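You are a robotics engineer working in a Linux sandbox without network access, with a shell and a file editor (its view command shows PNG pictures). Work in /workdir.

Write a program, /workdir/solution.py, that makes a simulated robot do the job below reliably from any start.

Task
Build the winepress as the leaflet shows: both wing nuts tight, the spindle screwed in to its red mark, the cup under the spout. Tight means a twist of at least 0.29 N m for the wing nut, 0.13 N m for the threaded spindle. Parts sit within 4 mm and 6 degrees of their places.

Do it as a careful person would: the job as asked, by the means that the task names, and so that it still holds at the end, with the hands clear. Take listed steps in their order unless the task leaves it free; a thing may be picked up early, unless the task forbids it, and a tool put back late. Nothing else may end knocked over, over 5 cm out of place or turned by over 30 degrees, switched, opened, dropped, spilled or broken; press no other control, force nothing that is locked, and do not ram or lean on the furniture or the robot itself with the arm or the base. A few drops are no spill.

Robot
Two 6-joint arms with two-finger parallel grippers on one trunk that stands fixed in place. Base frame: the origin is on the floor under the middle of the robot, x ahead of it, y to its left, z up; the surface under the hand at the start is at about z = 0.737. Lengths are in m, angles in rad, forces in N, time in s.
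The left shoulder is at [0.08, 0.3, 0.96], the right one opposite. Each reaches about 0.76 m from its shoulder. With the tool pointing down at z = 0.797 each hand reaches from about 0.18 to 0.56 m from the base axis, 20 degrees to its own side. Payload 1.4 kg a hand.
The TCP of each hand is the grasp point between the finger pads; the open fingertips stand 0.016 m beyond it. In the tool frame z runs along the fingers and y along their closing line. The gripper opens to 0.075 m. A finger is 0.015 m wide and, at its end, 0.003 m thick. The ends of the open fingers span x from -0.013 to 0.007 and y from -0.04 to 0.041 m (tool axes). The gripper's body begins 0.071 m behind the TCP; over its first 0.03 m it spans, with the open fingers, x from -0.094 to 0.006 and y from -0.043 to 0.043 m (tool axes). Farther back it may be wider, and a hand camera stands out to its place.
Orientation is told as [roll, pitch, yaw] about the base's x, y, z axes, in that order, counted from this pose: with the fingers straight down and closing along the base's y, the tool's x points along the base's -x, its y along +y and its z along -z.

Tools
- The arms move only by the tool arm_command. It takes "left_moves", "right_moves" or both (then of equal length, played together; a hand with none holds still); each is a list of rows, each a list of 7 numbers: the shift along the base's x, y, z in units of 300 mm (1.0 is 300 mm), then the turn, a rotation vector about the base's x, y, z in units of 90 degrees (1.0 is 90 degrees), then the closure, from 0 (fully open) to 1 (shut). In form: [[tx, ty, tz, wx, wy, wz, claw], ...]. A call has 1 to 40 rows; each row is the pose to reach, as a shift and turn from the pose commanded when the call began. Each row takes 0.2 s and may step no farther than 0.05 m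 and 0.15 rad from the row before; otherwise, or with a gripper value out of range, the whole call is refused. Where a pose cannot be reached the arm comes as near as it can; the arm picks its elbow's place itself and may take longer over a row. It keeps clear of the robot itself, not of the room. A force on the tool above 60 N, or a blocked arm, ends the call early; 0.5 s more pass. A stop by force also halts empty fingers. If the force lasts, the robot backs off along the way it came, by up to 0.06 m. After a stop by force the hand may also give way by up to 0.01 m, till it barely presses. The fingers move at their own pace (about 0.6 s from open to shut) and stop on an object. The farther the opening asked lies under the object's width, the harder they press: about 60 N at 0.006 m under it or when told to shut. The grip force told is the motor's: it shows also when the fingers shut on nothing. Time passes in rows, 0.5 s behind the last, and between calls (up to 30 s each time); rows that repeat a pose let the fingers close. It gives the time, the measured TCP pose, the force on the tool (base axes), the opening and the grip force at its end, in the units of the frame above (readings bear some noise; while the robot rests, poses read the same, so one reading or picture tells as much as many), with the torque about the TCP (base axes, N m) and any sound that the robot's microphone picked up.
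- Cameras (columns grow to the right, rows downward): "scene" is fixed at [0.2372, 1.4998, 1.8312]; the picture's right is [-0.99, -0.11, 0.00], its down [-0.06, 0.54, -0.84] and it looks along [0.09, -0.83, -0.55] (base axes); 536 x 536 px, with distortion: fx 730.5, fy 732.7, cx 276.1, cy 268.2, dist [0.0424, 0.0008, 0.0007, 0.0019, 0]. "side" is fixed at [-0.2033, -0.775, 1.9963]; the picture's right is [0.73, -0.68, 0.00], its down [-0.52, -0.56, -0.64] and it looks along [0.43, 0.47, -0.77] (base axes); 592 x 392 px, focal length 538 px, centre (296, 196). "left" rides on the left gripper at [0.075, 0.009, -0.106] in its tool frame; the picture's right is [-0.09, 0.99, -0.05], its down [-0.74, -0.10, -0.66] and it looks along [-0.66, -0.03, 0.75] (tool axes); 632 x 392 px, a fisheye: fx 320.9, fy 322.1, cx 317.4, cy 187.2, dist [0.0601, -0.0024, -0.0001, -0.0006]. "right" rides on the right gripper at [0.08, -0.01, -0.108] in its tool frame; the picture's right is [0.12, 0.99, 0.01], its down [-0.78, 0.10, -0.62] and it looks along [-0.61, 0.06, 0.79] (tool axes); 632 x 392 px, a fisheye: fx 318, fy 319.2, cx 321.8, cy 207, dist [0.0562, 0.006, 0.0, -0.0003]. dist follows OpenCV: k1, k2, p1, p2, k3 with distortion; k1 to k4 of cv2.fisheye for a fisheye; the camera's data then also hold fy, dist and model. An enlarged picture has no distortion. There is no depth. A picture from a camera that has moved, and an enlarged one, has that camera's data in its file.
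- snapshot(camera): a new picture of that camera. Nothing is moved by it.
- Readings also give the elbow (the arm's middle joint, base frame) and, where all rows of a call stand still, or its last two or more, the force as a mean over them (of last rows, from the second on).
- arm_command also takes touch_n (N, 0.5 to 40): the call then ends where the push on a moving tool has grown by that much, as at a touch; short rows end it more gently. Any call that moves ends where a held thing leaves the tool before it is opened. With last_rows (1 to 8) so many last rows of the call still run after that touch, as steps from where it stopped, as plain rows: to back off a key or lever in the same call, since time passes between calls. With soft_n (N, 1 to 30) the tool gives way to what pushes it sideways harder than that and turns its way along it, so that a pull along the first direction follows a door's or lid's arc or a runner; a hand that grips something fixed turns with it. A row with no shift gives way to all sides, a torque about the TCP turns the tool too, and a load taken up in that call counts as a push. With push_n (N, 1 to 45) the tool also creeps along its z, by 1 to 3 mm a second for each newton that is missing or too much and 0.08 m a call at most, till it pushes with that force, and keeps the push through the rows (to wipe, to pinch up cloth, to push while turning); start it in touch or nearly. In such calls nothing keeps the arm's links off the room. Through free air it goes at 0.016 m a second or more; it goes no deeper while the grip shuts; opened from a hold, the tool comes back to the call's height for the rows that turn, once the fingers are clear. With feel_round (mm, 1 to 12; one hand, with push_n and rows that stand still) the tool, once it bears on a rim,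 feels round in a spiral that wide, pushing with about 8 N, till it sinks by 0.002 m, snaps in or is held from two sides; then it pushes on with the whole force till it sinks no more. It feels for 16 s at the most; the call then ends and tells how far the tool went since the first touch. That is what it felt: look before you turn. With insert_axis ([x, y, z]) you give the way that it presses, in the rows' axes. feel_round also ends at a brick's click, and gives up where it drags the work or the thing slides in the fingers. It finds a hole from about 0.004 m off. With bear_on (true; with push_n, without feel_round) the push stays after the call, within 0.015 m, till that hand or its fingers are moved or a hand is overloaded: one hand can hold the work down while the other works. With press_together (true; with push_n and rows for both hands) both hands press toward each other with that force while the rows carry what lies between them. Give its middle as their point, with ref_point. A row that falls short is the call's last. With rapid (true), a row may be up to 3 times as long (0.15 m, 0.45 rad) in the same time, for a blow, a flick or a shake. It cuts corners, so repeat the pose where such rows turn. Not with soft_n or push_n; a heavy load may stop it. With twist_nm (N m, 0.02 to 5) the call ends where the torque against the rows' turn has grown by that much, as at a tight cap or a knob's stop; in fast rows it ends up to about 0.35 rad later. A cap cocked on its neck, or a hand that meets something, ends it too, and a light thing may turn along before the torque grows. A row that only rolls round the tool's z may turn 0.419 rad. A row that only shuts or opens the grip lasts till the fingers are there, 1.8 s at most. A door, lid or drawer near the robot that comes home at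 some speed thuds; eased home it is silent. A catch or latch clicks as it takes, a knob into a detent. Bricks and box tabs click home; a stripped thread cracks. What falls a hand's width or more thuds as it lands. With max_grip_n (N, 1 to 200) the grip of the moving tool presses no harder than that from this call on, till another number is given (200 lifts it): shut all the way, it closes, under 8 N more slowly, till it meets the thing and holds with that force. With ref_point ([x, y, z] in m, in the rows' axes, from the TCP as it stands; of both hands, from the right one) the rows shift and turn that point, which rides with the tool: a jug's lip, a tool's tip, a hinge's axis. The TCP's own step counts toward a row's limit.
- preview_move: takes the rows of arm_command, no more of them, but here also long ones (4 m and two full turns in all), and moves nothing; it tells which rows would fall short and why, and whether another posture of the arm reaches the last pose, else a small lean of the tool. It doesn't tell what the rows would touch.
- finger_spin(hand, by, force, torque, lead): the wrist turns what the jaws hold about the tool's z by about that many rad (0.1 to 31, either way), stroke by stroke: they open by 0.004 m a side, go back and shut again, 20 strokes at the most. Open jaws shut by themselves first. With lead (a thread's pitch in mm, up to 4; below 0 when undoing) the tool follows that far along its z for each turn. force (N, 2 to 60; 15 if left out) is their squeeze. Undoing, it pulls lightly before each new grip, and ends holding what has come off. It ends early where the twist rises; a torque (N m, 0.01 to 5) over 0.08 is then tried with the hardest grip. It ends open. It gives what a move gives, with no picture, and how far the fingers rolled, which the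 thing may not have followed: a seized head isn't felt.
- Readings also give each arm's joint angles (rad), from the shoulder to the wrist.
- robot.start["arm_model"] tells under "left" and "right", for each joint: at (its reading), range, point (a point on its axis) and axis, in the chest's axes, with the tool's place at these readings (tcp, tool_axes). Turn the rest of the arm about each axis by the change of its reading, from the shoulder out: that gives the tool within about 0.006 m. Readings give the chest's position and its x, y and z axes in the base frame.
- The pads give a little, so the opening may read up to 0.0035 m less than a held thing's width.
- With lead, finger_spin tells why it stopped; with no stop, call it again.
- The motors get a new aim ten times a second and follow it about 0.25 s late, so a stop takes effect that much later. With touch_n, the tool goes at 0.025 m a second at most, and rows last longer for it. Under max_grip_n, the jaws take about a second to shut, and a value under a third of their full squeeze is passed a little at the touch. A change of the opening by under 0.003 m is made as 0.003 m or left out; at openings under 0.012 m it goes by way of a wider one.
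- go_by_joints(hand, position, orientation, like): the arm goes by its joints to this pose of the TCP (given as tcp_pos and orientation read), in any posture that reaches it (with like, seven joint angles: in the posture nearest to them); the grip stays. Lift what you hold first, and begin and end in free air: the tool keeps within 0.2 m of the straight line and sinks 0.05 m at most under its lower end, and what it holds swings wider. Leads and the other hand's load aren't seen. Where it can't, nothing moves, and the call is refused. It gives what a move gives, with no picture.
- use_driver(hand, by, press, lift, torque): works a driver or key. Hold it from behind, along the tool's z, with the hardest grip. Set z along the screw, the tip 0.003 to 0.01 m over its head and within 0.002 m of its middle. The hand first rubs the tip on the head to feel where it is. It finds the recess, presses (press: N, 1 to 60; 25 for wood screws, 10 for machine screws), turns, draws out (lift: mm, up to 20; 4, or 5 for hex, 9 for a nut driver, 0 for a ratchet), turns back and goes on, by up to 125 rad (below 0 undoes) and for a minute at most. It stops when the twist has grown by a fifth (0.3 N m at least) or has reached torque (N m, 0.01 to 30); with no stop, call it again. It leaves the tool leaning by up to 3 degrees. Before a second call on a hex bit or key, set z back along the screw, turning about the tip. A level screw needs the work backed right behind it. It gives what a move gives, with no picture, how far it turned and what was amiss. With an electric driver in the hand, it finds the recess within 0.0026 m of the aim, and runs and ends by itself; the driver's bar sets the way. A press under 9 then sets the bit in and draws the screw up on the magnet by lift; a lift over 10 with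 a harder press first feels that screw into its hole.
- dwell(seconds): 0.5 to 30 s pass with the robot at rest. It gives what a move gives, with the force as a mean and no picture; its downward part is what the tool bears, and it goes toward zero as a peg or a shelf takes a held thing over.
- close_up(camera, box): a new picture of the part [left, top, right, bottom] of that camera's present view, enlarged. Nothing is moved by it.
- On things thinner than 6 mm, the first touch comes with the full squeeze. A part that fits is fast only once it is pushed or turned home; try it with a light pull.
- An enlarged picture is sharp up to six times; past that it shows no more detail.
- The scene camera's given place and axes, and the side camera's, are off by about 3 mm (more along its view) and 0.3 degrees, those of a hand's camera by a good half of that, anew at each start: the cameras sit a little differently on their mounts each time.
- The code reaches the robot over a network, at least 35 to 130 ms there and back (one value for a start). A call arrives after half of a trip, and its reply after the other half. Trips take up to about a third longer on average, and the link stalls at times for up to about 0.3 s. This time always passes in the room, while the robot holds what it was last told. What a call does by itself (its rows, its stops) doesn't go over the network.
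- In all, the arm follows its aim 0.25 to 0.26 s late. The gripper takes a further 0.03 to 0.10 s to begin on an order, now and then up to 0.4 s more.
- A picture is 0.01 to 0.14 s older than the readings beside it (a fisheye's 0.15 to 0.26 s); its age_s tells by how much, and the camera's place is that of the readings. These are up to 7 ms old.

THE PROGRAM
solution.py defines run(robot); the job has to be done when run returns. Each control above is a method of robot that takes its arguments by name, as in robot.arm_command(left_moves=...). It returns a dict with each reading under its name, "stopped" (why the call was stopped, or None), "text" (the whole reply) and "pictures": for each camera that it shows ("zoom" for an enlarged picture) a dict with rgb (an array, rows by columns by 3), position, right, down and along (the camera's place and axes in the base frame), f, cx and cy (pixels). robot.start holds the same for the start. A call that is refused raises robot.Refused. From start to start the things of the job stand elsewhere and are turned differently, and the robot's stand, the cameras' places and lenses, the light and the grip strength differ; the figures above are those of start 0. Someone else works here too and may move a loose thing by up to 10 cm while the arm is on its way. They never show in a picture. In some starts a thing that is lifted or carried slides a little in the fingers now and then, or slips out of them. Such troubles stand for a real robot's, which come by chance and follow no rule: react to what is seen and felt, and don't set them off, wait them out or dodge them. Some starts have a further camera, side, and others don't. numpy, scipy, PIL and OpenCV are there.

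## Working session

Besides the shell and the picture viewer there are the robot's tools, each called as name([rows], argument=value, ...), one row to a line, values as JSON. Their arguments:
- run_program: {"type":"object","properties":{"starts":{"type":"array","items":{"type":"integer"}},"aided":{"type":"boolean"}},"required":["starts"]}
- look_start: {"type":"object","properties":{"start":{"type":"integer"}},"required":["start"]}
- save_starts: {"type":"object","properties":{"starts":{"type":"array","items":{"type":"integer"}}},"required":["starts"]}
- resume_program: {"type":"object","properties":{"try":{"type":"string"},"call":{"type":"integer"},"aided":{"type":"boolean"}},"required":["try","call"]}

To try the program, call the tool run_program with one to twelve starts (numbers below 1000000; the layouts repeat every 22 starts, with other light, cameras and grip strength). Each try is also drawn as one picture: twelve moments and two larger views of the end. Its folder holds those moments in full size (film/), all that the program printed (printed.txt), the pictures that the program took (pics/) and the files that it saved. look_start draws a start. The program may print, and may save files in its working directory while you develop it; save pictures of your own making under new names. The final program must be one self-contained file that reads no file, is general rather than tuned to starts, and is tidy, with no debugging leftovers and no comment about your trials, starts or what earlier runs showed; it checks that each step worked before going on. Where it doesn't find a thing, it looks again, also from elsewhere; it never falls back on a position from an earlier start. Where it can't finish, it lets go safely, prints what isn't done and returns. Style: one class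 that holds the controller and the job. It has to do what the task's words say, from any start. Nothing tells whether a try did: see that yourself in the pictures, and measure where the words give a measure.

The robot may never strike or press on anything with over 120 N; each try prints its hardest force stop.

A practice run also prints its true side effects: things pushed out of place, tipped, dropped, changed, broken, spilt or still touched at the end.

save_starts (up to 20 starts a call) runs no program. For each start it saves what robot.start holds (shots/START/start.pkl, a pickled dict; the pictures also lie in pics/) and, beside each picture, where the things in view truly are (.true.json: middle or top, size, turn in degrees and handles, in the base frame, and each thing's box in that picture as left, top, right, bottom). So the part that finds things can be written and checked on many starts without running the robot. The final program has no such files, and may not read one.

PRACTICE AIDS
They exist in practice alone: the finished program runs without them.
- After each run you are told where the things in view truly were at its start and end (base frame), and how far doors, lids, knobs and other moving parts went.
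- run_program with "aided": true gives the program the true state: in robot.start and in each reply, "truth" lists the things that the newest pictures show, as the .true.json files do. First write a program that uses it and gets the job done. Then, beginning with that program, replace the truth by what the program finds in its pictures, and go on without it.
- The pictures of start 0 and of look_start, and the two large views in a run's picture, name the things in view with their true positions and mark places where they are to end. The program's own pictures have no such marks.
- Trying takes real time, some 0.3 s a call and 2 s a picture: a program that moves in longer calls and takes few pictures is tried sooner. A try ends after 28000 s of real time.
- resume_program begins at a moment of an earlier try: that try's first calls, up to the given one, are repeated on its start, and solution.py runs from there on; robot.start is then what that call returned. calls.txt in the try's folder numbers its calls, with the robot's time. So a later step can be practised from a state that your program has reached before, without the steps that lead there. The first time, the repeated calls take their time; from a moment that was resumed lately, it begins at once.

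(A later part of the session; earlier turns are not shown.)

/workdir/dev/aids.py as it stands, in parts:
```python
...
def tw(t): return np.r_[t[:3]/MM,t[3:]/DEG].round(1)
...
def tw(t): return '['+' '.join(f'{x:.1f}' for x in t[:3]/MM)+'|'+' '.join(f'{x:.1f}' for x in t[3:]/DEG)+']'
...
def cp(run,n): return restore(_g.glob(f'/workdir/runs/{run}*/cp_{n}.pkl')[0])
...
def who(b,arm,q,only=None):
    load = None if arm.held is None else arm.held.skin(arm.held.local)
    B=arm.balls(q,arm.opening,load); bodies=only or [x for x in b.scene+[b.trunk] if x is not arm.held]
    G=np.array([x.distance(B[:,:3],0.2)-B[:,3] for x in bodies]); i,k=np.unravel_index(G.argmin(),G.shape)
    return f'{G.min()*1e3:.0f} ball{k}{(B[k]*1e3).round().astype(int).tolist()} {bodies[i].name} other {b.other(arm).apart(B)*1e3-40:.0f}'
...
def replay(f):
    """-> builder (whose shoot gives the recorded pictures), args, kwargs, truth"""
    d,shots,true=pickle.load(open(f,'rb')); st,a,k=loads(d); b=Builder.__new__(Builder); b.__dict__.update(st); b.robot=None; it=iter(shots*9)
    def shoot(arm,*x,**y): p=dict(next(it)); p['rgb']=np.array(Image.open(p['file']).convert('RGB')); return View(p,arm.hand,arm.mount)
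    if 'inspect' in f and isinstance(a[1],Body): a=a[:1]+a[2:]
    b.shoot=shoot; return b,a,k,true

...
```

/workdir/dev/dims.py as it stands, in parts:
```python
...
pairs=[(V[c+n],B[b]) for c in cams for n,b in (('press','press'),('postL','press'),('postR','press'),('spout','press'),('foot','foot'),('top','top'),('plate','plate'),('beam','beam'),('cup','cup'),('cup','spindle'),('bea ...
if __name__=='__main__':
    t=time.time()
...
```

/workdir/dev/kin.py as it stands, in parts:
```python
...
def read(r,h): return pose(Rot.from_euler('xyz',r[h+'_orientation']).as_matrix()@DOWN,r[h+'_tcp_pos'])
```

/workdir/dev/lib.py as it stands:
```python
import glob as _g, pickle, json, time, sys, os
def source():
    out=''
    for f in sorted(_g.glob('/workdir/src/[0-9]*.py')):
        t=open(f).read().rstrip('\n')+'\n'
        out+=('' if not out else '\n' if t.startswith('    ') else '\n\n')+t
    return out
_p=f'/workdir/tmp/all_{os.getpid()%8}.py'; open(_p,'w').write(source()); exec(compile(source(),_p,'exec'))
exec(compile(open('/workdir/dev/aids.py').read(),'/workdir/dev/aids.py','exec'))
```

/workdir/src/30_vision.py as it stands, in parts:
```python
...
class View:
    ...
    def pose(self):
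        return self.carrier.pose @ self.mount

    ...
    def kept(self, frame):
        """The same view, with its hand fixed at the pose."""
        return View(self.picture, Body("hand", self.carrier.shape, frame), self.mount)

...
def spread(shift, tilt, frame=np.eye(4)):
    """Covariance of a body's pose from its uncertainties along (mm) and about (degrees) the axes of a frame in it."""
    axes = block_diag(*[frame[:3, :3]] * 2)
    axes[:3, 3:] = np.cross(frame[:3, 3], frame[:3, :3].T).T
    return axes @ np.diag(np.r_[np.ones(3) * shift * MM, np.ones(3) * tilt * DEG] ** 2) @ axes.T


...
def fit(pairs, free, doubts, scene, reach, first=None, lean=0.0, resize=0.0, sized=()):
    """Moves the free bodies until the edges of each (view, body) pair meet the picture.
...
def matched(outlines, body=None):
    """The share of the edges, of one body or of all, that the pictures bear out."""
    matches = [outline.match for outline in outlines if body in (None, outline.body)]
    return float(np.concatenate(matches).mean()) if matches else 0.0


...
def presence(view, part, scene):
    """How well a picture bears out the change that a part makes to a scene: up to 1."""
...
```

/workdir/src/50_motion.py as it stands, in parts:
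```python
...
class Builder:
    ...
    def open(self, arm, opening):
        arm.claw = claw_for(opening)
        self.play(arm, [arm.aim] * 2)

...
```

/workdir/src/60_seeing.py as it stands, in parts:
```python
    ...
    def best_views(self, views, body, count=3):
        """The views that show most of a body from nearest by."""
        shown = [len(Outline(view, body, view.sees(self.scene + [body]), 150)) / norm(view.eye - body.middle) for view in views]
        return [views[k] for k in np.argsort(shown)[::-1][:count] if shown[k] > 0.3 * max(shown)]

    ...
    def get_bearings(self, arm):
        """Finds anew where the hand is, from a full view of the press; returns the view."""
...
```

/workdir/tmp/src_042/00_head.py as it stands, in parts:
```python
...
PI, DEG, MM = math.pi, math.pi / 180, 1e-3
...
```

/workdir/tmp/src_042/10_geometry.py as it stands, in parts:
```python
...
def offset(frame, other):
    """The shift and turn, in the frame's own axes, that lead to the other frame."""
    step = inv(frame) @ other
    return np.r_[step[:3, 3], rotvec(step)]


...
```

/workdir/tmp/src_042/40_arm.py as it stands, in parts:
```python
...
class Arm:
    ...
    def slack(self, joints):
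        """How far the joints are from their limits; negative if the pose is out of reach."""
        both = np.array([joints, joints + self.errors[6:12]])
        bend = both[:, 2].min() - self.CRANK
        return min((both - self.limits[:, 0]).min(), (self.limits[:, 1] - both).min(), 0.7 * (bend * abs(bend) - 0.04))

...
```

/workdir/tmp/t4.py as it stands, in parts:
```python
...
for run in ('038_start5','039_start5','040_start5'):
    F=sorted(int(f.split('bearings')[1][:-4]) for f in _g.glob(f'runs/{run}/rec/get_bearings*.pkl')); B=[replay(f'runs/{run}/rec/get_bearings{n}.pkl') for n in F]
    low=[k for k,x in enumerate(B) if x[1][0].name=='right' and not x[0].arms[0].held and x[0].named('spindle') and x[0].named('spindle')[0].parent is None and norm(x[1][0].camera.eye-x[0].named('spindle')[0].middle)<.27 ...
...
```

View /workdir/tmp/m1.png

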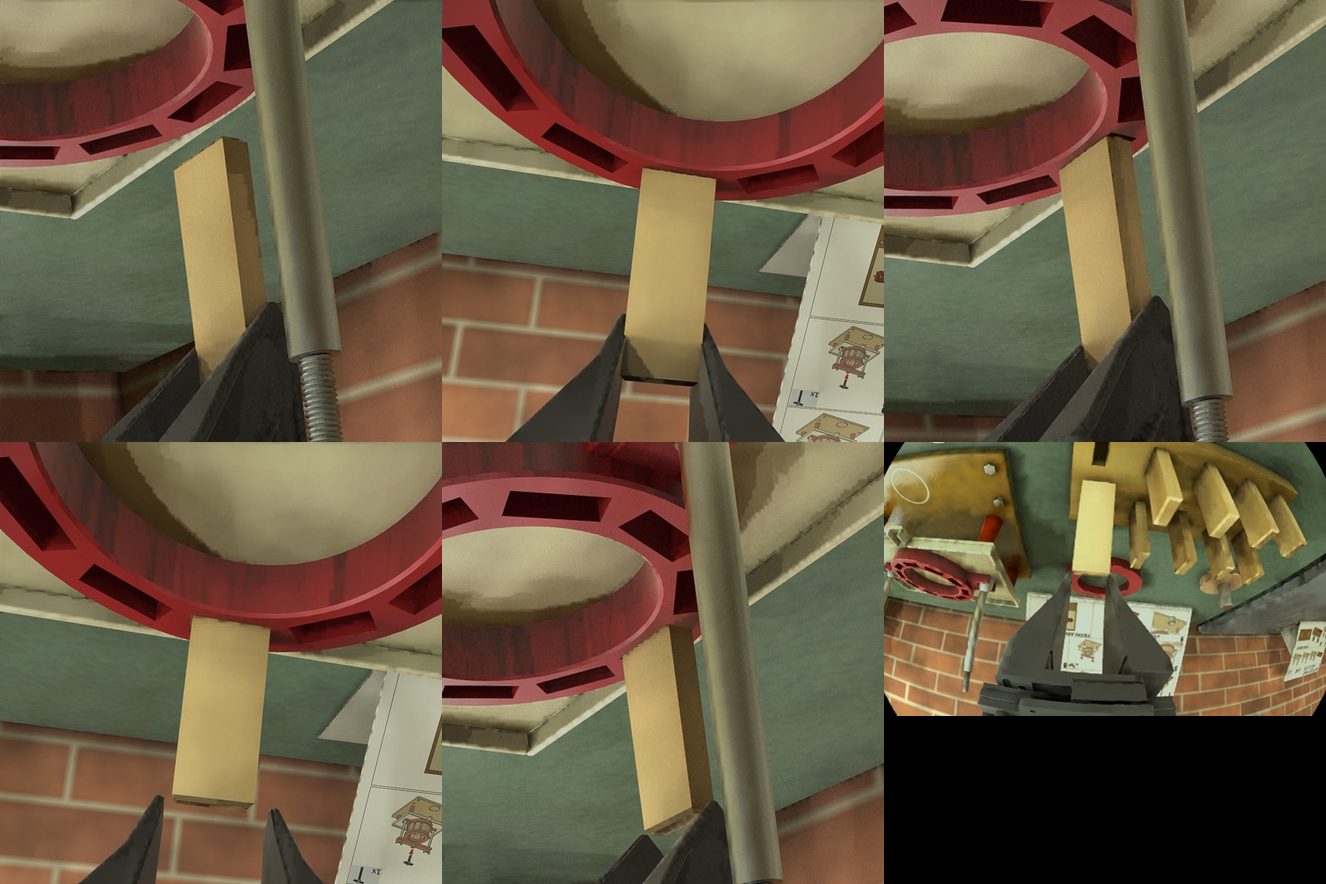

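```bash
cd /workdir && cat src/50_motion.py src/80_screwing.py; sed -n 128,136p runs/044_start33/calls.txt
```

```text
# ---------------------------------------------------------------- the controller and the job

class Failed(Exception):
    """A step did not come out as it should."""


@dataclasses.dataclass
class Move:
    """An arm takes a part, standing at a start pose, by a grip; the end is its next pose, or its turn at its seat."""
    strain: float = math.inf
    arm: Arm = None
    grip: Grip = None
    part: Body = None
    start: np.ndarray = None
    end: np.ndarray = None
    then: "Move" = None  # the other arm's move, if it takes the part over in the air

    def __lt__(self, other):
        return self.strain < other.strain


class Builder:
    """Finds the parts, moves the arms and builds the press."""

    REST = np.array([0.0, 0.0, 1.76, 1.38, 0.0, 0.0])  # high above the table, the camera looking down on it

    def __init__(self, robot):
        self.robot = robot
        self.arms = [Arm(name, robot.start) for name in ("left", "right")]
        self.press = Body("press", SHAPES["press"], pose((0.55, 0, 0.737)))
        self.table = Body("table", SHAPES["table"], parent=self.press)
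        self.trunk = Body("trunk", SHAPES["trunk"], pose(robot.start["chest position"]))
        self.things, self.scale = [self.press], MM
        self.bounds = np.array([[-0.3, -0.9], [0.5, 0.9]])  # of the table top, in the press's x and y
        self.surveys = 0
        self.misses = []  # names and places of parts that were not there at a closer look
        self.random = np.random.default_rng(0)

    # ------------------------------------------------------------ moving

    def other(self, arm):
        return self.arms[arm is self.arms[0]]

    def play(self, arm, route):
        """Takes the arm through joint angles, a row each."""
        poses, stopped = arm.commands(route), ""
        while poses and not stopped:
            turns = [rotvec(command @ inv(arm.command)) for command in poses[:40]]
            count = next((k + 1 for k, vector in enumerate(turns) if norm(vector) > 2.7), len(turns))
            rows = [[*(command - arm.command)[:3, 3] / 0.3, *vector / (PI / 2), arm.claw]
                    for command, vector in zip(poses[:count], turns)]
            reply = self.robot.arm_command(**{arm.name + "_moves": np.array(rows).tolist()})
            for each in self.arms:
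                each.update(reply)
            arm.command, poses = poses[count - 1], poses[count:]
            stopped = reply["text"] if reply["stopped"] or "out of reach" in reply["text"] else ""
        if stopped:
            miss = offset(arm.read, arm.forward(arm.aim))
            for each in self.arms if reply["stopped"] else [arm]:
                each.command, each.aim = each.read, each.joints
            if not reply["stopped"] and norm(miss[:3]) < 0.006 and norm(miss[3:]) < 0.12:
                stopped = ""
        if arm.held and ("left the tool" in stopped or arm.grip.width > 5 and not arm.grips):
            lost, arm.held = arm.held, None
            lost.attach(None)  # it may be stuck here, or back where it lay
            self.things.append(Body(lost.name, lost.shape, arm.lay, scale=lost.scale))
            raise Failed(f"the {lost.name} slipped out of the fingers")
        if stopped and "left the tool" not in stopped:  # fingers that slide off a fixed part do no harm
            raise Failed(f"the {arm.name} arm was stopped on its way")

    def slide(self, arm, goal, step=0.012):
        """Moves the hand straight to a pose, by about the given step a row."""
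        self.play(arm, map(arm.solve, line(arm.place(arm.aim), goal, step) + [goal]))

    def settle(self, arm, goal, within=1.0 * MM, tries=4):
        """Brings the hand, or what it holds, to a pose in free air as exactly as the joints allow."""
        point, lever = (np.eye(4), 0.02) if arm.held is None else (arm.held.local, 0.5 * arm.held.radius)
        for _ in range(tries):
            error = offset(arm.hand.pose @ point, goal @ point)
            if math.hypot(norm(error[:3]), lever * norm(error[3:])) < within:
                break
            arm.trim(0.85 if norm(arm.lag) > 0.003 else 0.5)
            self.slide(arm, goal, 0.002 + 0.15 * norm(error[:3]))

    def open(self, arm, opening):
        arm.claw = claw_for(opening)
        self.play(arm, [arm.aim] * 2)

    # ------------------------------------------------------------ finding ways

    def gaps(self, balls, ignore=()):
        """How far each ball or point is from the things, the table, the trunk and the walls at the table's far and right ends."""
        points, radii = balls[..., :3].reshape(-1, 3), balls[..., 3:].sum(-1).ravel()
        over = carry(inv(self.press.pose), points)[:, :2]
        gaps = np.minimum(over[:, 1] - self.bounds[0, 1], (self.bounds[1] + [0, 0.1] - over).min(1)) + 0.02
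        for body in self.things + [self.table, self.trunk]:
            if body not in ignore:
                gaps = np.minimum(gaps, body.distance(points, radii + 0.03))
        return (gaps - radii).reshape(balls.shape[:-1])

    def clearance(self, arm, route):
        """For each set of joint angles: how near arm, hand and load come to anything else."""
        load = None if arm.held is None else arm.held.skin(arm.held.local)
        balls = np.array([arm.balls(joints, arm.opening, load) for joints in route])
        return np.minimum(self.gaps(balls, [arm.held]).min(1), self.other(arm).apart(balls) - 0.04).clip(None, 0.03)

    def strain(self, arm, tools, opening, ignore=()):
        """How awkward a series of hand poses is: infinite if one is out of reach or too near to something."""
        route, slack = [], 1.0
        for tool in tools:
            route.append(arm.solve(tool))
            slack = min(slack, arm.slack(route[-1]))
            if slack < 0.04:
                return math.inf
        balls = np.array([arm.balls(joints, opening) for joints in route])
        wanted = np.clip(0.15 * norm(balls[0, :, :3] - tools[0][:3, 3], axis=1), 0.004, 0.02)
        room = min(1.0, (self.gaps(balls, ignore) / wanted).min())
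        return 0.1 / slack + 0.3 / room + 0.2 * (route[0][0] ** 2 + route[0][4] ** 2) if room > 0.25 else math.inf

    def escape(self, arm, joints):
        """Joint angles that lead in short steps from these into free air."""
        route, ways = [joints], unit(np.array([way for way in np.ndindex(3, 3, 3) if way != (1, 1, 1)]) - 1.0)
        room, count = self.clearance(arm, route)[0], 1
        ways = np.r_[ways, [-arm.forward(joints)[:3, 2]]]
        while room < 0.027 and count < 6 and len(route) < 20:
            tool = arm.forward(route[-1])
            lines = [[arm.inverse(shifted(tool, 0.014 * (k + 1) * way)) for k in range(count)] for way in ways]
            rooms = self.clearance(arm, np.vstack(lines)).reshape(-1, count)
            free = (rooms.min(1) > min(room, 0.006) - 0.001) & [arm.slack(steps[-1]) > 0 for steps in lines]
            gains = (rooms[:, -1] - room + 0.002 * ways[:, 2]) * free
            if gains.max() > 0.0003:
                route, room, count = route + lines[gains.argmax()], rooms[gains.argmax(), -1], 1
            else:
                count += 2
        return route

    def route(self, arm, goal):
        """Joint angles, a row apart, that lead clear of everything to the goal's: as far as free air goes, and the rest."""
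        out, back = self.escape(arm, arm.joints), self.escape(arm, goal)[::-1]
        ends = np.array([out[-1], back[0]])
        room = self.clearance(arm, ends) - 0.003
        above = np.c_[ends[:, 0], np.tile(self.REST[1:4], (2, 1)), ends[:, 4:]]
        for attempt in range(150):
            wild = min(1.0, attempt / 25)
            vias = ends + (above - ends) * self.random.uniform(0, wild, (2, 1))
            vias[:, 1] -= self.random.uniform(0, 0.8 * wild, 2)
            vias += self.random.normal(0, 0.003 * attempt, (2, 6))
            route = arm.paced([ends[0], *np.clip(vias, *arm.limits.T), ends[1]])
            places = np.array([arm.forward(joints)[:3, 3] for joints in route])
            needed = np.min([room[end] + 0.15 * norm(places - places[end], axis=1) for end in (0, -1)], 0)
            if np.all(self.clearance(arm, route) >= np.minimum(needed, 0.025 - 0.00008 * attempt)):
                return out[1:] + route[1:], back[1:]
        raise Failed(f"no free way for the {arm.name} arm")

    def travel(self, arm, goal):
        """Takes the arm through free air to a pose, or to a set of joint angles; the other arm makes way if need be."""
        joints, other, load = goal if goal.ndim == 1 else arm.solve(goal), self.other(arm), arm.held
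        if arm.slack(joints) < -0.1:
            raise Failed(f"a pose is out of the {arm.name} arm's reach")
        for attempt in range(3):
            if goal.ndim > 1 and not other.held and (attempt or other.apart(arm.balls(joints, arm.opening)) < 0.07):
                self.rest(other, 0.7)
            try:
                for leg in filter(None, self.route(arm, np.clip(joints, *arm.limits.T))):
                    self.play(arm, leg + leg[-1:] * 3)
                    self.note("   leg", arm.lag / MM)
                    arm.trim(0.5)
                return
            except Failed as trouble:
                self.note("travel:", trouble)
                if attempt == 2 or arm.held is not load:
                    raise

    def rest(self, arm, swing=0.3):
        """Lifts the arm out of the way, swung outward by the given angle."""
        joints = self.REST + [arm.side * swing, 0, 0, 0, 0, 0]
        if norm(joints - arm.joints) > 0.1:
            self.travel(arm, joints)
    # ------------------------------------------------------------ screwing

    def circle(self, arm, tool, axis, first, last, pace=0.1):
        """Swings a hand pose about the upright through a point, from one angle to another."""
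        angles = np.linspace(first, last, int(abs(last - first) / pace) + 2)[1:]
        self.play(arm, [arm.solve(swung(tool, axis, angle)) for angle in angles])

    def start_thread(self, arm, seat):
        """Turns the held part under a light push until a light pull no longer lifts it."""
        part = arm.held
        tool = self.hand_for(arm, shifted(seat.pose, -0.003 * UP))
        end = -FIRST_TURN
        while end > -2.0 and self.strain(arm, [swung(tool, seat.at, end - 0.1)], arm.opening, [part]) < 2:
            end -= 0.1
        for _ in range(4):
            self.circle(arm, tool, seat.at, 0, end, 0.08)
            self.slide(arm, shifted(swung(tool, seat.at, end), 0.008 * UP), 0.002)
            self.inspect(arm, {part: self.in_hand(arm, 0.4)})
            risen = part.at[2] - seat.at[2]
            self.note("thread", round(end / DEG), round(risen / MM, 1), arm.force)
            self.slide(arm, swung(tool, seat.at, end), 0.002)
            if risen < 0.002:
                return
            self.circle(arm, tool, seat.at, end, 0, 0.08)
        raise Failed(f"the {part.name}'s thread does not take")

    def hold_on(self, part, height, azimuth, tilt):
        """The hand's pose with the fingers on both sides of an upright part's axis."""
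        return tool_pose(part.point((0, 0, height)), azimuth, tilt * DEG) @ pose(-0.01 * UP)

    def sweep(self, part, seat):
        """The arm, the tilt and the widest span of azimuths in which a hand can go round the part, all its way down."""
        best, (height, width), tilts = (0.0,), np.array(THREADS[part.name].holds).T, THREADS[part.name].tilts
        for arm, tilt in itertools.product(self.arms, tilts):
            worth = 0.0
            for azimuth in heading(part.at - arm.base) + np.arange(-65, 66, 5) * DEG:
                tool = self.hold_on(part, height.min(), azimuth, tilt)
                strain = self.strain(arm, [tool, shifted(tool, seat.at - part.at)], (width.max() + 16) * MM, [part])
                first = first if worth else azimuth
                worth = worth + 1 - 0.2 * strain - 0.08 * tilts.index(tilt) if strain < 2.5 else 0.0
                best = max(best, (worth, arm, tilt, first, azimuth), key=lambda entry: entry[0])
        if not best[0]:
            raise Failed(f"no room to turn the {part.name}")
        return best[1:]

    def stroke(self, arm, seat, tool, angle, stride, limit):
        """Turns the gripped part clockwise by the angle, at most a stride at a time, until a twist is felt; returns the last felt."""
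        turned, twist = 0.0, 0.0
        self.twists = []  # dev
        while turned < angle and twist < limit and arm.grips:
            step = min(angle - turned, max(2 * DEG, stride * (1 - twist / limit)))
            self.circle(arm, tool, seat.at, -turned, -turned - step, 0.03 + 0.1 * step)
            turned += step + 1e-9
            twist = (arm.torque + np.cross(arm.hand.at - seat.at, arm.force))[2]
            self.twists.append(round(100 * twist))  # dev
        return twist

    def regrip(self, arm, part, seat, tool, tilt, low, high):
        """Goes back round the part with open jaws and takes a new hold; returns the hand's pose and whether the hold is good."""
        holds, wings = THREADS[part.name].holds, heading(part.pose[:3, 0])
        quarters = math.floor((high + 0.1 - wings) / (PI / 2))
        azimuth = wings + quarters * PI / 2
        if len(holds) == 1 or azimuth < low + 0.3:
            quarters, azimuth = quarters + 1, high
        self.circle(arm, self.hold_on(part, holds[-1][0] + 2, 0, tilt), seat.at, heading(tool[:3, 2]), azimuth, 0.12)
        self.find_on_thread(arm, part)
        skew = wrap(heading(part.pose[:3, 0]) - wings, PI) * (len(holds) > 1)
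        height, width = holds[quarters % len(holds)]
        if abs(skew) > 0.25:
            return self.hold_on(part, height, azimuth, tilt), False
        tool = self.hold_on(part, height, min(azimuth + skew, high + 0.1), tilt)
        self.settle(arm, tool, 2 * MM, 2)
        self.open(arm, width * self.scale - 0.012)
        return tool, bool(arm.grips)

    def find_on_thread(self, arm, part):
        """Sees how far a part is screwed down and how it is turned."""
        if self.inspect(arm, {part: spread([0.05, 0.05, 0.8], [0.1, 0.1, 10])}, 0.006, 0.5) < 0.3:
            part.attach(None)
            raise Failed(f"the {part.name} is no longer seen on its thread")

    def tighten(self, part, seat):
        """Screws a part whose thread has taken down to its seat, stroke by stroke, and tightens it."""
        thread, idling, firm = THREADS[part.name], [0.03], 0
        part.local = seat.local @ pose((part.at - seat.at) * UP) @ turn(z=heading(part.local[:3, 0]))
        arm, tilt, low, high = self.sweep(part, seat)
        self.note("sweep", arm.name, tilt, round(low / DEG), round(high / DEG))
        height, width = thread.holds[-1]
        wide = max(0.04, width * self.scale + 0.015)
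        tools = [self.hold_on(part, height + 2, azimuth, tilt) for azimuth in np.linspace(high, low, 4)]
        tool = tools[-1]
        self.open(arm, wide)
        self.watch(arm, part.skin(part.pose), tools)
        self.travel(arm, tool @ pose(-0.025 * UP))
        self.find_on_thread(arm, part)
        self.slide(arm, tool, 0.006)
        for _ in range(60):
            tool, good = self.regrip(arm, part, seat, tool, tilt, low, high)
            before = heading(arm.hand.pose[:3, 2])
            home, idle = part.at[2] - seat.at[2] < 0.002, np.median(idling)
            stride = 4 * DEG if firm else thread.twist / 0.04 * DEG if home else 1.0
            twist = self.stroke(arm, seat, tool, wrap(heading(tool[:3, 2]) - low) * good, stride, idle + thread.twist) - idle
            turned = wrap(heading(arm.hand.pose[:3, 2]) - before)
            self.note("stroke", round((part.at - seat.at)[2] / MM, 1), round(arm.opening / MM, 1), round(turned / DEG), *self.twists)
            tool = swung(tool, seat.at, turned)
            self.open(arm, wide)
            firm = firm + 1 if home and twist > 1.25 * thread.needed else firm * (turned > -0.6)
            turned = min(0.0, turned + 0.3 * twist)  # the pads give
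            part.local = part.local @ turn(z=turned) @ pose(turned / (2 * PI) * thread.pitch * MM * UP)
            if firm > 3 or firm > 1 and twist > thread.twist:
                self.slide(arm, shifted(tool @ pose(-0.03 * UP), 0.005 * UP), 0.008)
                return
            idling += [idle + twist] * (good and not home)
        raise Failed(f"the {part.name} does not get tight")
128 192.5 s arm_command
129 194.5 s arm_command
130 196.0 s arm_command
131 196.1 s close_up
132 196.2 s close_up
133 198.1 s arm_command
134 202.5 s arm_command
135 206.9 s arm_command
136 207.0 s snapshot
```

```bash
cd /workdir && grep -h -i -E "sound|click|thud|crack" runs/04[34]_*/log.txt | cut -c1-160 | sort | uniq -c | sort -rn | head; ls runs/044_start33/cp_* | tr '\n' ' ' | sed 's/runs.044_start33.//g'; echo; ls runs/044_start33/rec | grep get_b | tr '\n' ' '; echo; sed -n '/^class Body/,/^def cast/p' src/10_geometry.py; sed -n '/def commands/,/return poses/p;/def stance/,/^$/p;/def grips/,/^$/p' src/40_arm.py | head -70
```

```text
cp_132.pkl cp_136.pkl cp_204.pkl cp_234.pkl cp_26.pkl cp_299.pkl cp_394.pkl cp_434.pkl cp_474.pkl cp_502.pkl cp_532.pkl cp_541.pkl cp_567.pkl cp_593.pkl cp_622.pkl cp_93.pkl 
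get_bearings108.pkl get_bearings143.pkl get_bearings145.pkl get_bearings147.pkl get_bearings149.pkl get_bearings151.pkl get_bearings154.pkl get_bearings156.pkl get_bearings158.pkl get_bearings160.pkl get_bearings162.pkl get_bearings178.pkl get_bearings220.pkl get_bearings249.pkl get_bearings316.pkl get_bearings353.pkl get_bearings409.pkl get_bearings45.pkl get_bearings47.pkl get_bearings488.pkl get_bearings517.pkl get_bearings535.pkl get_bearings537.pkl get_bearings547.pkl get_bearings549.pkl get_bearings551.pkl get_bearings553.pkl get_bearings555.pkl get_bearings558.pkl get_bearings560.pkl get_bearings562.pkl get_bearings564.pkl get_bearings566.pkl get_bearings573.pkl get_bearings575.pkl get_bearings577.pkl get_bearings579.pkl get_bearings581.pkl get_bearings584.pkl get_bearings586.pkl get_bearings588.pkl get_bearings590.pkl get_bearings592.pkl get_bearings598.pkl get_bearings600.pkl get_bearings602.pkl get_bearings604.pkl get_bearings606.pkl get_bearings609.pkl get_bearings611.pkl get_bearings613.pkl get_bearings615.pkl get_bearings617.pkl get_bearings620.pkl get_bearings622.pkl get_bearings63.pkl 
class Body:
    """Something with a pose, given in the frame of its parent if it has one."""

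    def __init__(self, name, shape=None, local=None, parent=None, scale=MM):
        self.name, self.shape, self.parent, self.scale = name, shape, parent, scale
        self.local = np.eye(4) if local is None else local

    @property
    def pose(self):
        return self.local if self.parent is None else self.parent.pose @ self.local

    @property
    def at(self):
        return self.pose[:3, 3]

    @property
    def middle(self):
        return self.point(self.shape.middle)

    @property
    def radius(self):
        return self.shape.radius * self.scale

    def point(self, millimetres):
        return carry(self.pose, np.asarray(millimetres) * self.scale)

    def spot(self, x, y, z, yaw=0.0):
        """A frame that is fixed to the body, at a place given in its millimetres."""
        return Body("spot", None, pose(np.array([x, y, z]) * self.scale) @ turn(z=yaw), self)

    def attach(self, parent):
        """Changes the parent and keeps the place."""
        self.local = self.pose if parent is None else inv(parent.pose) @ self.pose
        self.parent = parent

    def skin(self, frame):
        """Points all over the body, if it stood at the frame."""
        return carry(frame, self.shape.skin * self.scale)

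    def distance(self, points, within=0.06):
        """How far points are from the body; beyond the given distance only from the box around it."""
        local = carry(inv(self.pose), points) / self.scale
        result = np.maximum(self.shape.low - local, local - self.shape.high).max(1)
        near = result * self.scale < within
        if near.any():
            result[near] = self.shape.distance(local[near])
        return result * self.scale


def cast(bodies, eye, rays, shrink=0.0):
    def commands(self, route):
        """The poses to command, a row each, so that the soft and sticky joints follow a route of joint angles."""
        poses = [self.command]
        for joints in route:
            self.lead, self.aim = np.clip(self.lead + 5 * (joints - self.aim), -self.FRICTION, self.FRICTION), joints
            poses += line(poses[-1], self.forward(np.clip(joints + self.lead - self.droop, *self.limits.T)), 0.048)
        return poses[1:]
    def grips(self):
        """Whether something keeps the jaws from closing as far as they are told."""
        return self.opening > (1 - self.claw) * FULL_OPENING + 0.003

    def stance(self, point, azimuth, dip, far):
        """The hand's pose in which the camera sees a point, clear of the fingers, in this direction and at this distance."""
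        squint = math.atan2(-self.mount[0, 2], self.mount[2, 2]) - 20 * DEG
        turned = tool_pose((0, 0, 0), azimuth, PI / 2 - dip - squint)
        eye = point - far * tool_pose((0, 0, 0), azimuth, PI / 2 - dip)[:3, 2]
        return shifted(turned, eye - carry(turned, self.mount[:3, 3]))
```

```bash
cd /workdir && ls runs/044_start23/cp_* | sed 's/runs.044_start23.//g' | tr '\n' ' '; cat > tmp/a.py <<'E'
exec(open('/workdir/dev/lib.py').read())
import re
for n in [int(x) for x in re.findall(r'FAIL: call (\d+)',open('runs/044_start23/log.txt').read())][:2]:
    b=cp('044_start23',n)
    for a in b.arms:
        if norm(a.lag)>0.004:
            print(n,a.name,'lag',a.lag/MM,'in tool',a.hand.pose[:3,:3].T@a.lag/MM,'force',a.force,'dq',(a.aim-a.joints)*1e3,'q',a.joints,'slack',a.slack(a.aim),a.limits.T)
            print(who(b,a,a.joints), a.opening, a.hand.at)
E
python3 tmp/a.py; grep -h "^stroke" runs/044_start2[56]/log.txt | awk '$2<1.5' | cut -c1-150 | tail -40
```

```text
cp_105.pkl cp_1107.pkl cp_1136.pkl cp_1162.pkl cp_1188.pkl cp_1214.pkl cp_159.pkl cp_194.pkl cp_234.pkl cp_26.pkl cp_314.pkl cp_323.pkl cp_380.pkl cp_450.pkl cp_479.pkl cp_510.pkl cp_555.pkl cp_586.pkl cp_618.pkl cp_686.pkl cp_721.pkl cp_96.pkl 105 right lag [ -5.51  -5.72 -11.77] in tool [13.33  4.75 -1.11] force [ 2.8  1.7 -1. ] dq [ -0.04   2.1   34.94 -15.93  -0.07  -0.01] q [ 0.8   0.98  1.39 -0.28 -0.61 -0.29] slack 0.7446870990878265 [[-1.9  -1.54  0.36 -1.54 -1.35 -2.06]
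 [ 1.9   2.06  3.05  1.54  1.35  2.06]]
2 ball22[404, 213, 822, 2] stave other 167 0.0394 [0.43 0.21 0.83]
323 left lag [2.38 0.94 4.39] in tool [-4.83  1.21  1.01] force [ 0.  -0.6 -1.4] dq [ -2.18  -3.1    0.55 -18.97  -4.43  -1.12] q [ 0.48  0.62  2.68 -1.38  0.61  0.09] slack 0.10205546580227676 [[-1.9  -1.54  0.36 -1.54 -1.35 -2.06]
 [ 1.9   2.06  3.05  1.54  1.35  2.06]]
5 ball6[446, 405, 805, 2] stave other 363 0.0226 [0.43 0.39 0.81]
stroke 1.4 41.5 -89 7 8 4 7 9 8 10 11 8 -3
stroke 0.4 16.5 -91 8 6 6 8 6 8 4 14 9 10
stroke 0.6 41.5 -91 9 7 4 7 10 11 8 9 11 16
stroke -0.4 17.0 -88 9 3 8 9 8 6 15 9 12
stroke -0.2 41.3 -89 7 7 6 5 8 8 9 10 12
stroke -1.2 16.3 -41 6 8 26 41 52 61
stroke 0.3 14.7 -3 60
stroke 1.1 41.5 -87 7 3 5 7 10 8 9 7 4
stroke 1.0 57.5 0
stroke 0.6 41.5 -89 8 8 9 8 8 4 7 10 6
stroke -0.0 16.3 -100 7 6 7 4 7 7 5 8 8 9
stroke 0.0 41.5 -88 12 9 5 5 5 9 7 8 8
stroke 0.0 57.5 0
stroke -0.9 16.5 -116 11 6 5 5 5 4 4 9 10 8 21 34
stroke -0.7 41.5 -10 58
stroke -0.7 41.5 -3 68
stroke 1.4 11.0 -114 8 6 9 9 9 4 3 2 3 1 3 1 2 6 4 9 3 3 5 7 10 3 5
stroke 0.3 11.0 -109 8 7 6 5 5 3 10 3 6 5 5 4 2 5 8 8 11 10 17 15 17 20 12 21 25 46
stroke -0.5 11.0 -4 50
stroke 1.3 40.6 -90 3 3 3 6 6 6 10 10 8
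stroke 1.1 56.7 0
stroke 1.2 15.6 -116 6 8 9 3 5 6 4 10 8 9 8 8
stroke 0.3 40.6 -86 5 2 7 5 5 8 9 8 5
stroke 0.3 56.4 0
stroke 0.5 15.9 -130 9 6 4 5 3 3 3 4 10 7 9 6 3
stroke -0.4 40.6 -94 5 4 2 0 5 11 5 19 47 39 36
stroke -0.4 15.1 -25 35 35 44 46 47 47 63
stroke -0.0 15.6 -2 67
stroke 1.3 40.6 -91 8 5 4 5 9 6 10 6 11
stroke 1.2 16.1 -97 6 2 6 6 5 7 6 13 7 9
stroke 0.5 40.6 -90 6 6 5 10 4 6 7 5 10
stroke -0.3 16.1 -100 6 5 6 5 4 5 4 5 8 7
stroke -0.1 40.6 -86 3 2 8 3 7 11 9 21 26
stroke -0.1 16.1 -14 48 50 53
stroke 0.3 15.6 -3 61
stroke 1.1 10.7 -120 2 4 9 8 0 1 4 4 5 7 1 2 1 6 1 5 7 6 4 4 3 5 11
stroke 0.1 10.7 -119 7 4 5 8 2 6 5 5 1 3 6 6 5 5 5 6 6 6 8 5 13 11 14 15 14 12
stroke -0.9 10.7 -15 16 17 20 17 34
stroke -1.0 10.9 -3 44
```

```bash
cd /workdir && cat > tmp/r1.py <<'E'
exec(open('/workdir/dev/lib.py').read())
import re
def sviews(run,lo,hi):
    V=[]
    for f in sorted(_g.glob(f'runs/{run}/rec/get_bearings*.pkl'),key=lambda f:int(re.findall(r'(\d+).pkl',f)[0])):
        n=int(re.findall(r'(\d+).pkl',f)[0])
        if lo<=n<=hi:
            b,a,k,_=replay(f); v=b.get_bearings(*a); V.append(v.kept(a[0].hand.pose))
    return b,V
if __name__=='__main__':
  for run,lo,hi in (('044_start33',143,162),('044_start33',547,566),('044_start23',1140,1162),('044_start23',324,350)):
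    b,V=sviews(run,lo,hi); t0=time.time(); print(run,lo,len(V))
    for p in b.things:
        if p.parent is b.press:
            vs=b.best_views(V,p,4); l=p.local
            vs=[v.kept(v.carrier.pose) for v in vs]
            o,_=fit([(v,p) for v in vs],[p]+[v.carrier for v in vs],[spread(1,1.5)]+[spread(0.7,0.01)]*len(vs),b.scene,0.003)
            print('  ',p.name,round(matched(o),2),[len(x) for x in o],[round(float(x.match.mean()),2) for x in o],np.round([presence(v,p,[t for t in b.scene if t is not p]) for v in vs],2),tw(offset(l,p.local))); p.local=l
    print(time.time()-t0)
E
python3 tmp/r1.py
```

```text
044_start33 143 10
   stave 0.13 [102, 96, 95, 65] [0.04, 0.22, 0.09, 0.19] [-0.16 -0.15  0.06  0.07] [0.3 0.4 0.6|-0.2 -0.5 0.5]
   foot ring 0.5 [472, 437, 468, 459] [0.52, 0.52, 0.5, 0.45] [0.76 0.77 0.76 0.77] [0.2 -0.1 -0.8|0.4 0.1 -0.2]
0.6909327507019043
044_start33 547 10
   stave 0.07 [102, 65, 97, 71] [0.03, 0.14, 0.02, 0.12] [-0.15  0.02 -0.13  0.25] [0.7 0.6 0.2|-0.8 0.7 0.7]
   stave 0.68 [97, 96, 73, 75] [0.69, 0.66, 0.67, 0.68] [0.7  0.7  0.58 0.74] [-0.6 0.3 -0.7|0.2 0.4 0.5]
   stave 0.49 [98, 97, 96, 99] [0.51, 0.38, 0.63, 0.45] [0.69 0.48 0.72 0.64] [1.1 -0.2 -0.4|1.9 -0.8 0.9]
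   stave 0.65 [96, 98, 96, 97] [0.72, 0.64, 0.63, 0.61] [0.66 0.56 0.61 0.54] [-0.2 -0.1 -0.9|0.8 0.2 0.0]
   stave 0.57 [96, 100, 95, 95] [0.48, 0.54, 0.68, 0.57] [0.64 0.62 0.66 0.68] [0.5 0.1 -0.5|0.4 -0.7 1.2]
   stave 0.61 [82, 79, 99, 81] [0.53, 0.62, 0.64, 0.65] [0.61 0.76 0.62 0.56] [-0.4 0.1 -0.9|-0.6 0.2 -0.4]
   stave 0.59 [96, 71, 81, 60] [0.54, 0.73, 0.63, 0.46] [0.63 0.7  0.59 0.53] [0.8 0.6 -0.4|0.3 0.3 -0.9]
   stave 0.57 [96, 88, 95, 95] [0.51, 0.62, 0.53, 0.61] [0.72 0.58 0.68 0.71] [0.2 -0.8 -0.4|-0.6 0.1 0.2]
   stave 0.59 [96, 99, 96, 80] [0.69, 0.54, 0.62, 0.51] [0.61 0.58 0.64 0.7 ] [1.2 1.5 -0.7|0.2 -0.3 0.3]
   foot ring 0.53 [437, 434, 476, 423] [0.57, 0.54, 0.48, 0.51] [0.64 0.69 0.6  0.64] [0.2 -0.2 -0.3|0.2 -0.5 0.3]
1.985762357711792
044_start23 1140 10
   stave 0.71 [31, 27, 13] [0.72, 0.7, 0.74] [0.51 0.5  0.56] [0.8 -0.4 -0.0|0.5 0.4 -1.1]
   stave 0.52 [41, 25] [0.34, 0.82] [0.02 0.52] [0.3 0.1 -0.0|-0.3 -0.1 0.4]
   stave 0.63 [41, 39, 42, 44] [0.71, 0.68, 0.54, 0.6] [0.54 0.57 0.5  0.45] [-0.4 0.9 -0.0|-0.1 -0.1 -0.1]
   stave 0.68 [41, 27, 28, 23] [0.69, 0.64, 0.58, 0.83] [0.41 0.57 0.36 0.43] [0.7 -0.5 0.1|0.6 0.9 0.6]
   stave 0.54 [41, 34, 28, 27] [0.64, 0.3, 0.68, 0.53] [0.59 0.31 0.36 0.47] [0.6 -1.4 0.1|0.6 1.3 -0.4]
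   stave 0.67 [46, 40, 46, 30] [0.71, 0.74, 0.66, 0.51] [0.5  0.46 0.47 0.48] [0.8 0.5 0.0|-0.3 -0.4 2.1]
   stave 0.6 [37, 43, 44, 44] [0.7, 0.62, 0.58, 0.5] [0.53 0.5  0.45 0.44] [1.0 0.1 -0.0|-0.6 -0.1 -0.5]
   stave 0.63 [42, 24, 27, 26] [0.6, 0.75, 0.64, 0.54] [0.32 0.64 0.47 0.49] [0.8 1.5 -0.0|0.5 0.2 1.5]
   stave 0.59 [43, 31, 41, 44] [0.46, 0.69, 0.64, 0.59] [0.5  0.56 0.58 0.54] [-0.3 -0.1 0.0|0.2 -0.0 0.7]
   stave 0.64 [42, 44, 43, 46] [0.76, 0.53, 0.54, 0.74] [0.45 0.46 0.43 0.51] [-0.3 0.7 0.0|-0.3 0.2 -0.4]
   foot ring 0.62 [394, 430, 270, 284] [0.66, 0.63, 0.59, 0.57] [0.67 0.61 0.67 0.64] [-0.0 1.0 -0.3|0.5 -0.1 0.1]
   top ring 0.67 [249, 240, 247, 188] [0.57, 0.68, 0.71, 0.71] [0.44 0.75 0.67 0.66] [-0.6 -0.1 -1.5|0.0 -0.0 0.1]
   beam 0.62 [158, 110, 240, 296] [0.63, 0.71, 0.64, 0.58] [0.72 0.69 0.68 0.15] [0.4 -0.7 1.3|-0.1 -0.2 0.8]
   plate 0.42 [53, 47, 32, 24] [0.2, 0.56, 0.57, 0.43] [0.18 0.39 0.28 0.29] [-1.4 0.5 0.5|-0.1 -0.8 0.0]
   wing nut 0.59 [185, 191, 110, 209] [0.57, 0.57, 0.51, 0.66] [0.69 0.59 0.77 0.51] [0.1 0.5 1.4|1.5 -0.6 -2.9]
2.969170570373535
044_start23 324 10
   stave 0.59 [95, 74, 96, 94] [0.57, 0.56, 0.68, 0.54] [0.62 0.71 0.59 0.57] [0.6 -0.1 -1.5|0.0 -0.5 -0.8]
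   stave 0.69 [94, 99, 97, 94] [0.66, 0.75, 0.69, 0.68] [0.73 0.61 0.56 0.68] [-0.1 0.5 -1.0|0.0 -0.4 0.2]
   stave 0.65 [99, 96, 69, 63] [0.73, 0.6, 0.61, 0.67] [0.56 0.64 0.72 0.49] [-0.2 -0.1 -0.8|1.1 -0.0 0.7]
   stave 0.67 [102, 102, 94, 95] [0.64, 0.62, 0.71, 0.71] [0.68 0.67 0.74 0.67] [-0.2 -0.1 -1.0|0.3 0.4 2.0]
   foot ring 0.56 [455, 461, 460, 299] [0.6, 0.58, 0.52, 0.55] [0.85 0.89 0.87 0.8 ] [-0.4 -0.2 -0.7|-0.3 0.1 -0.2]
1.1037850379943848
```

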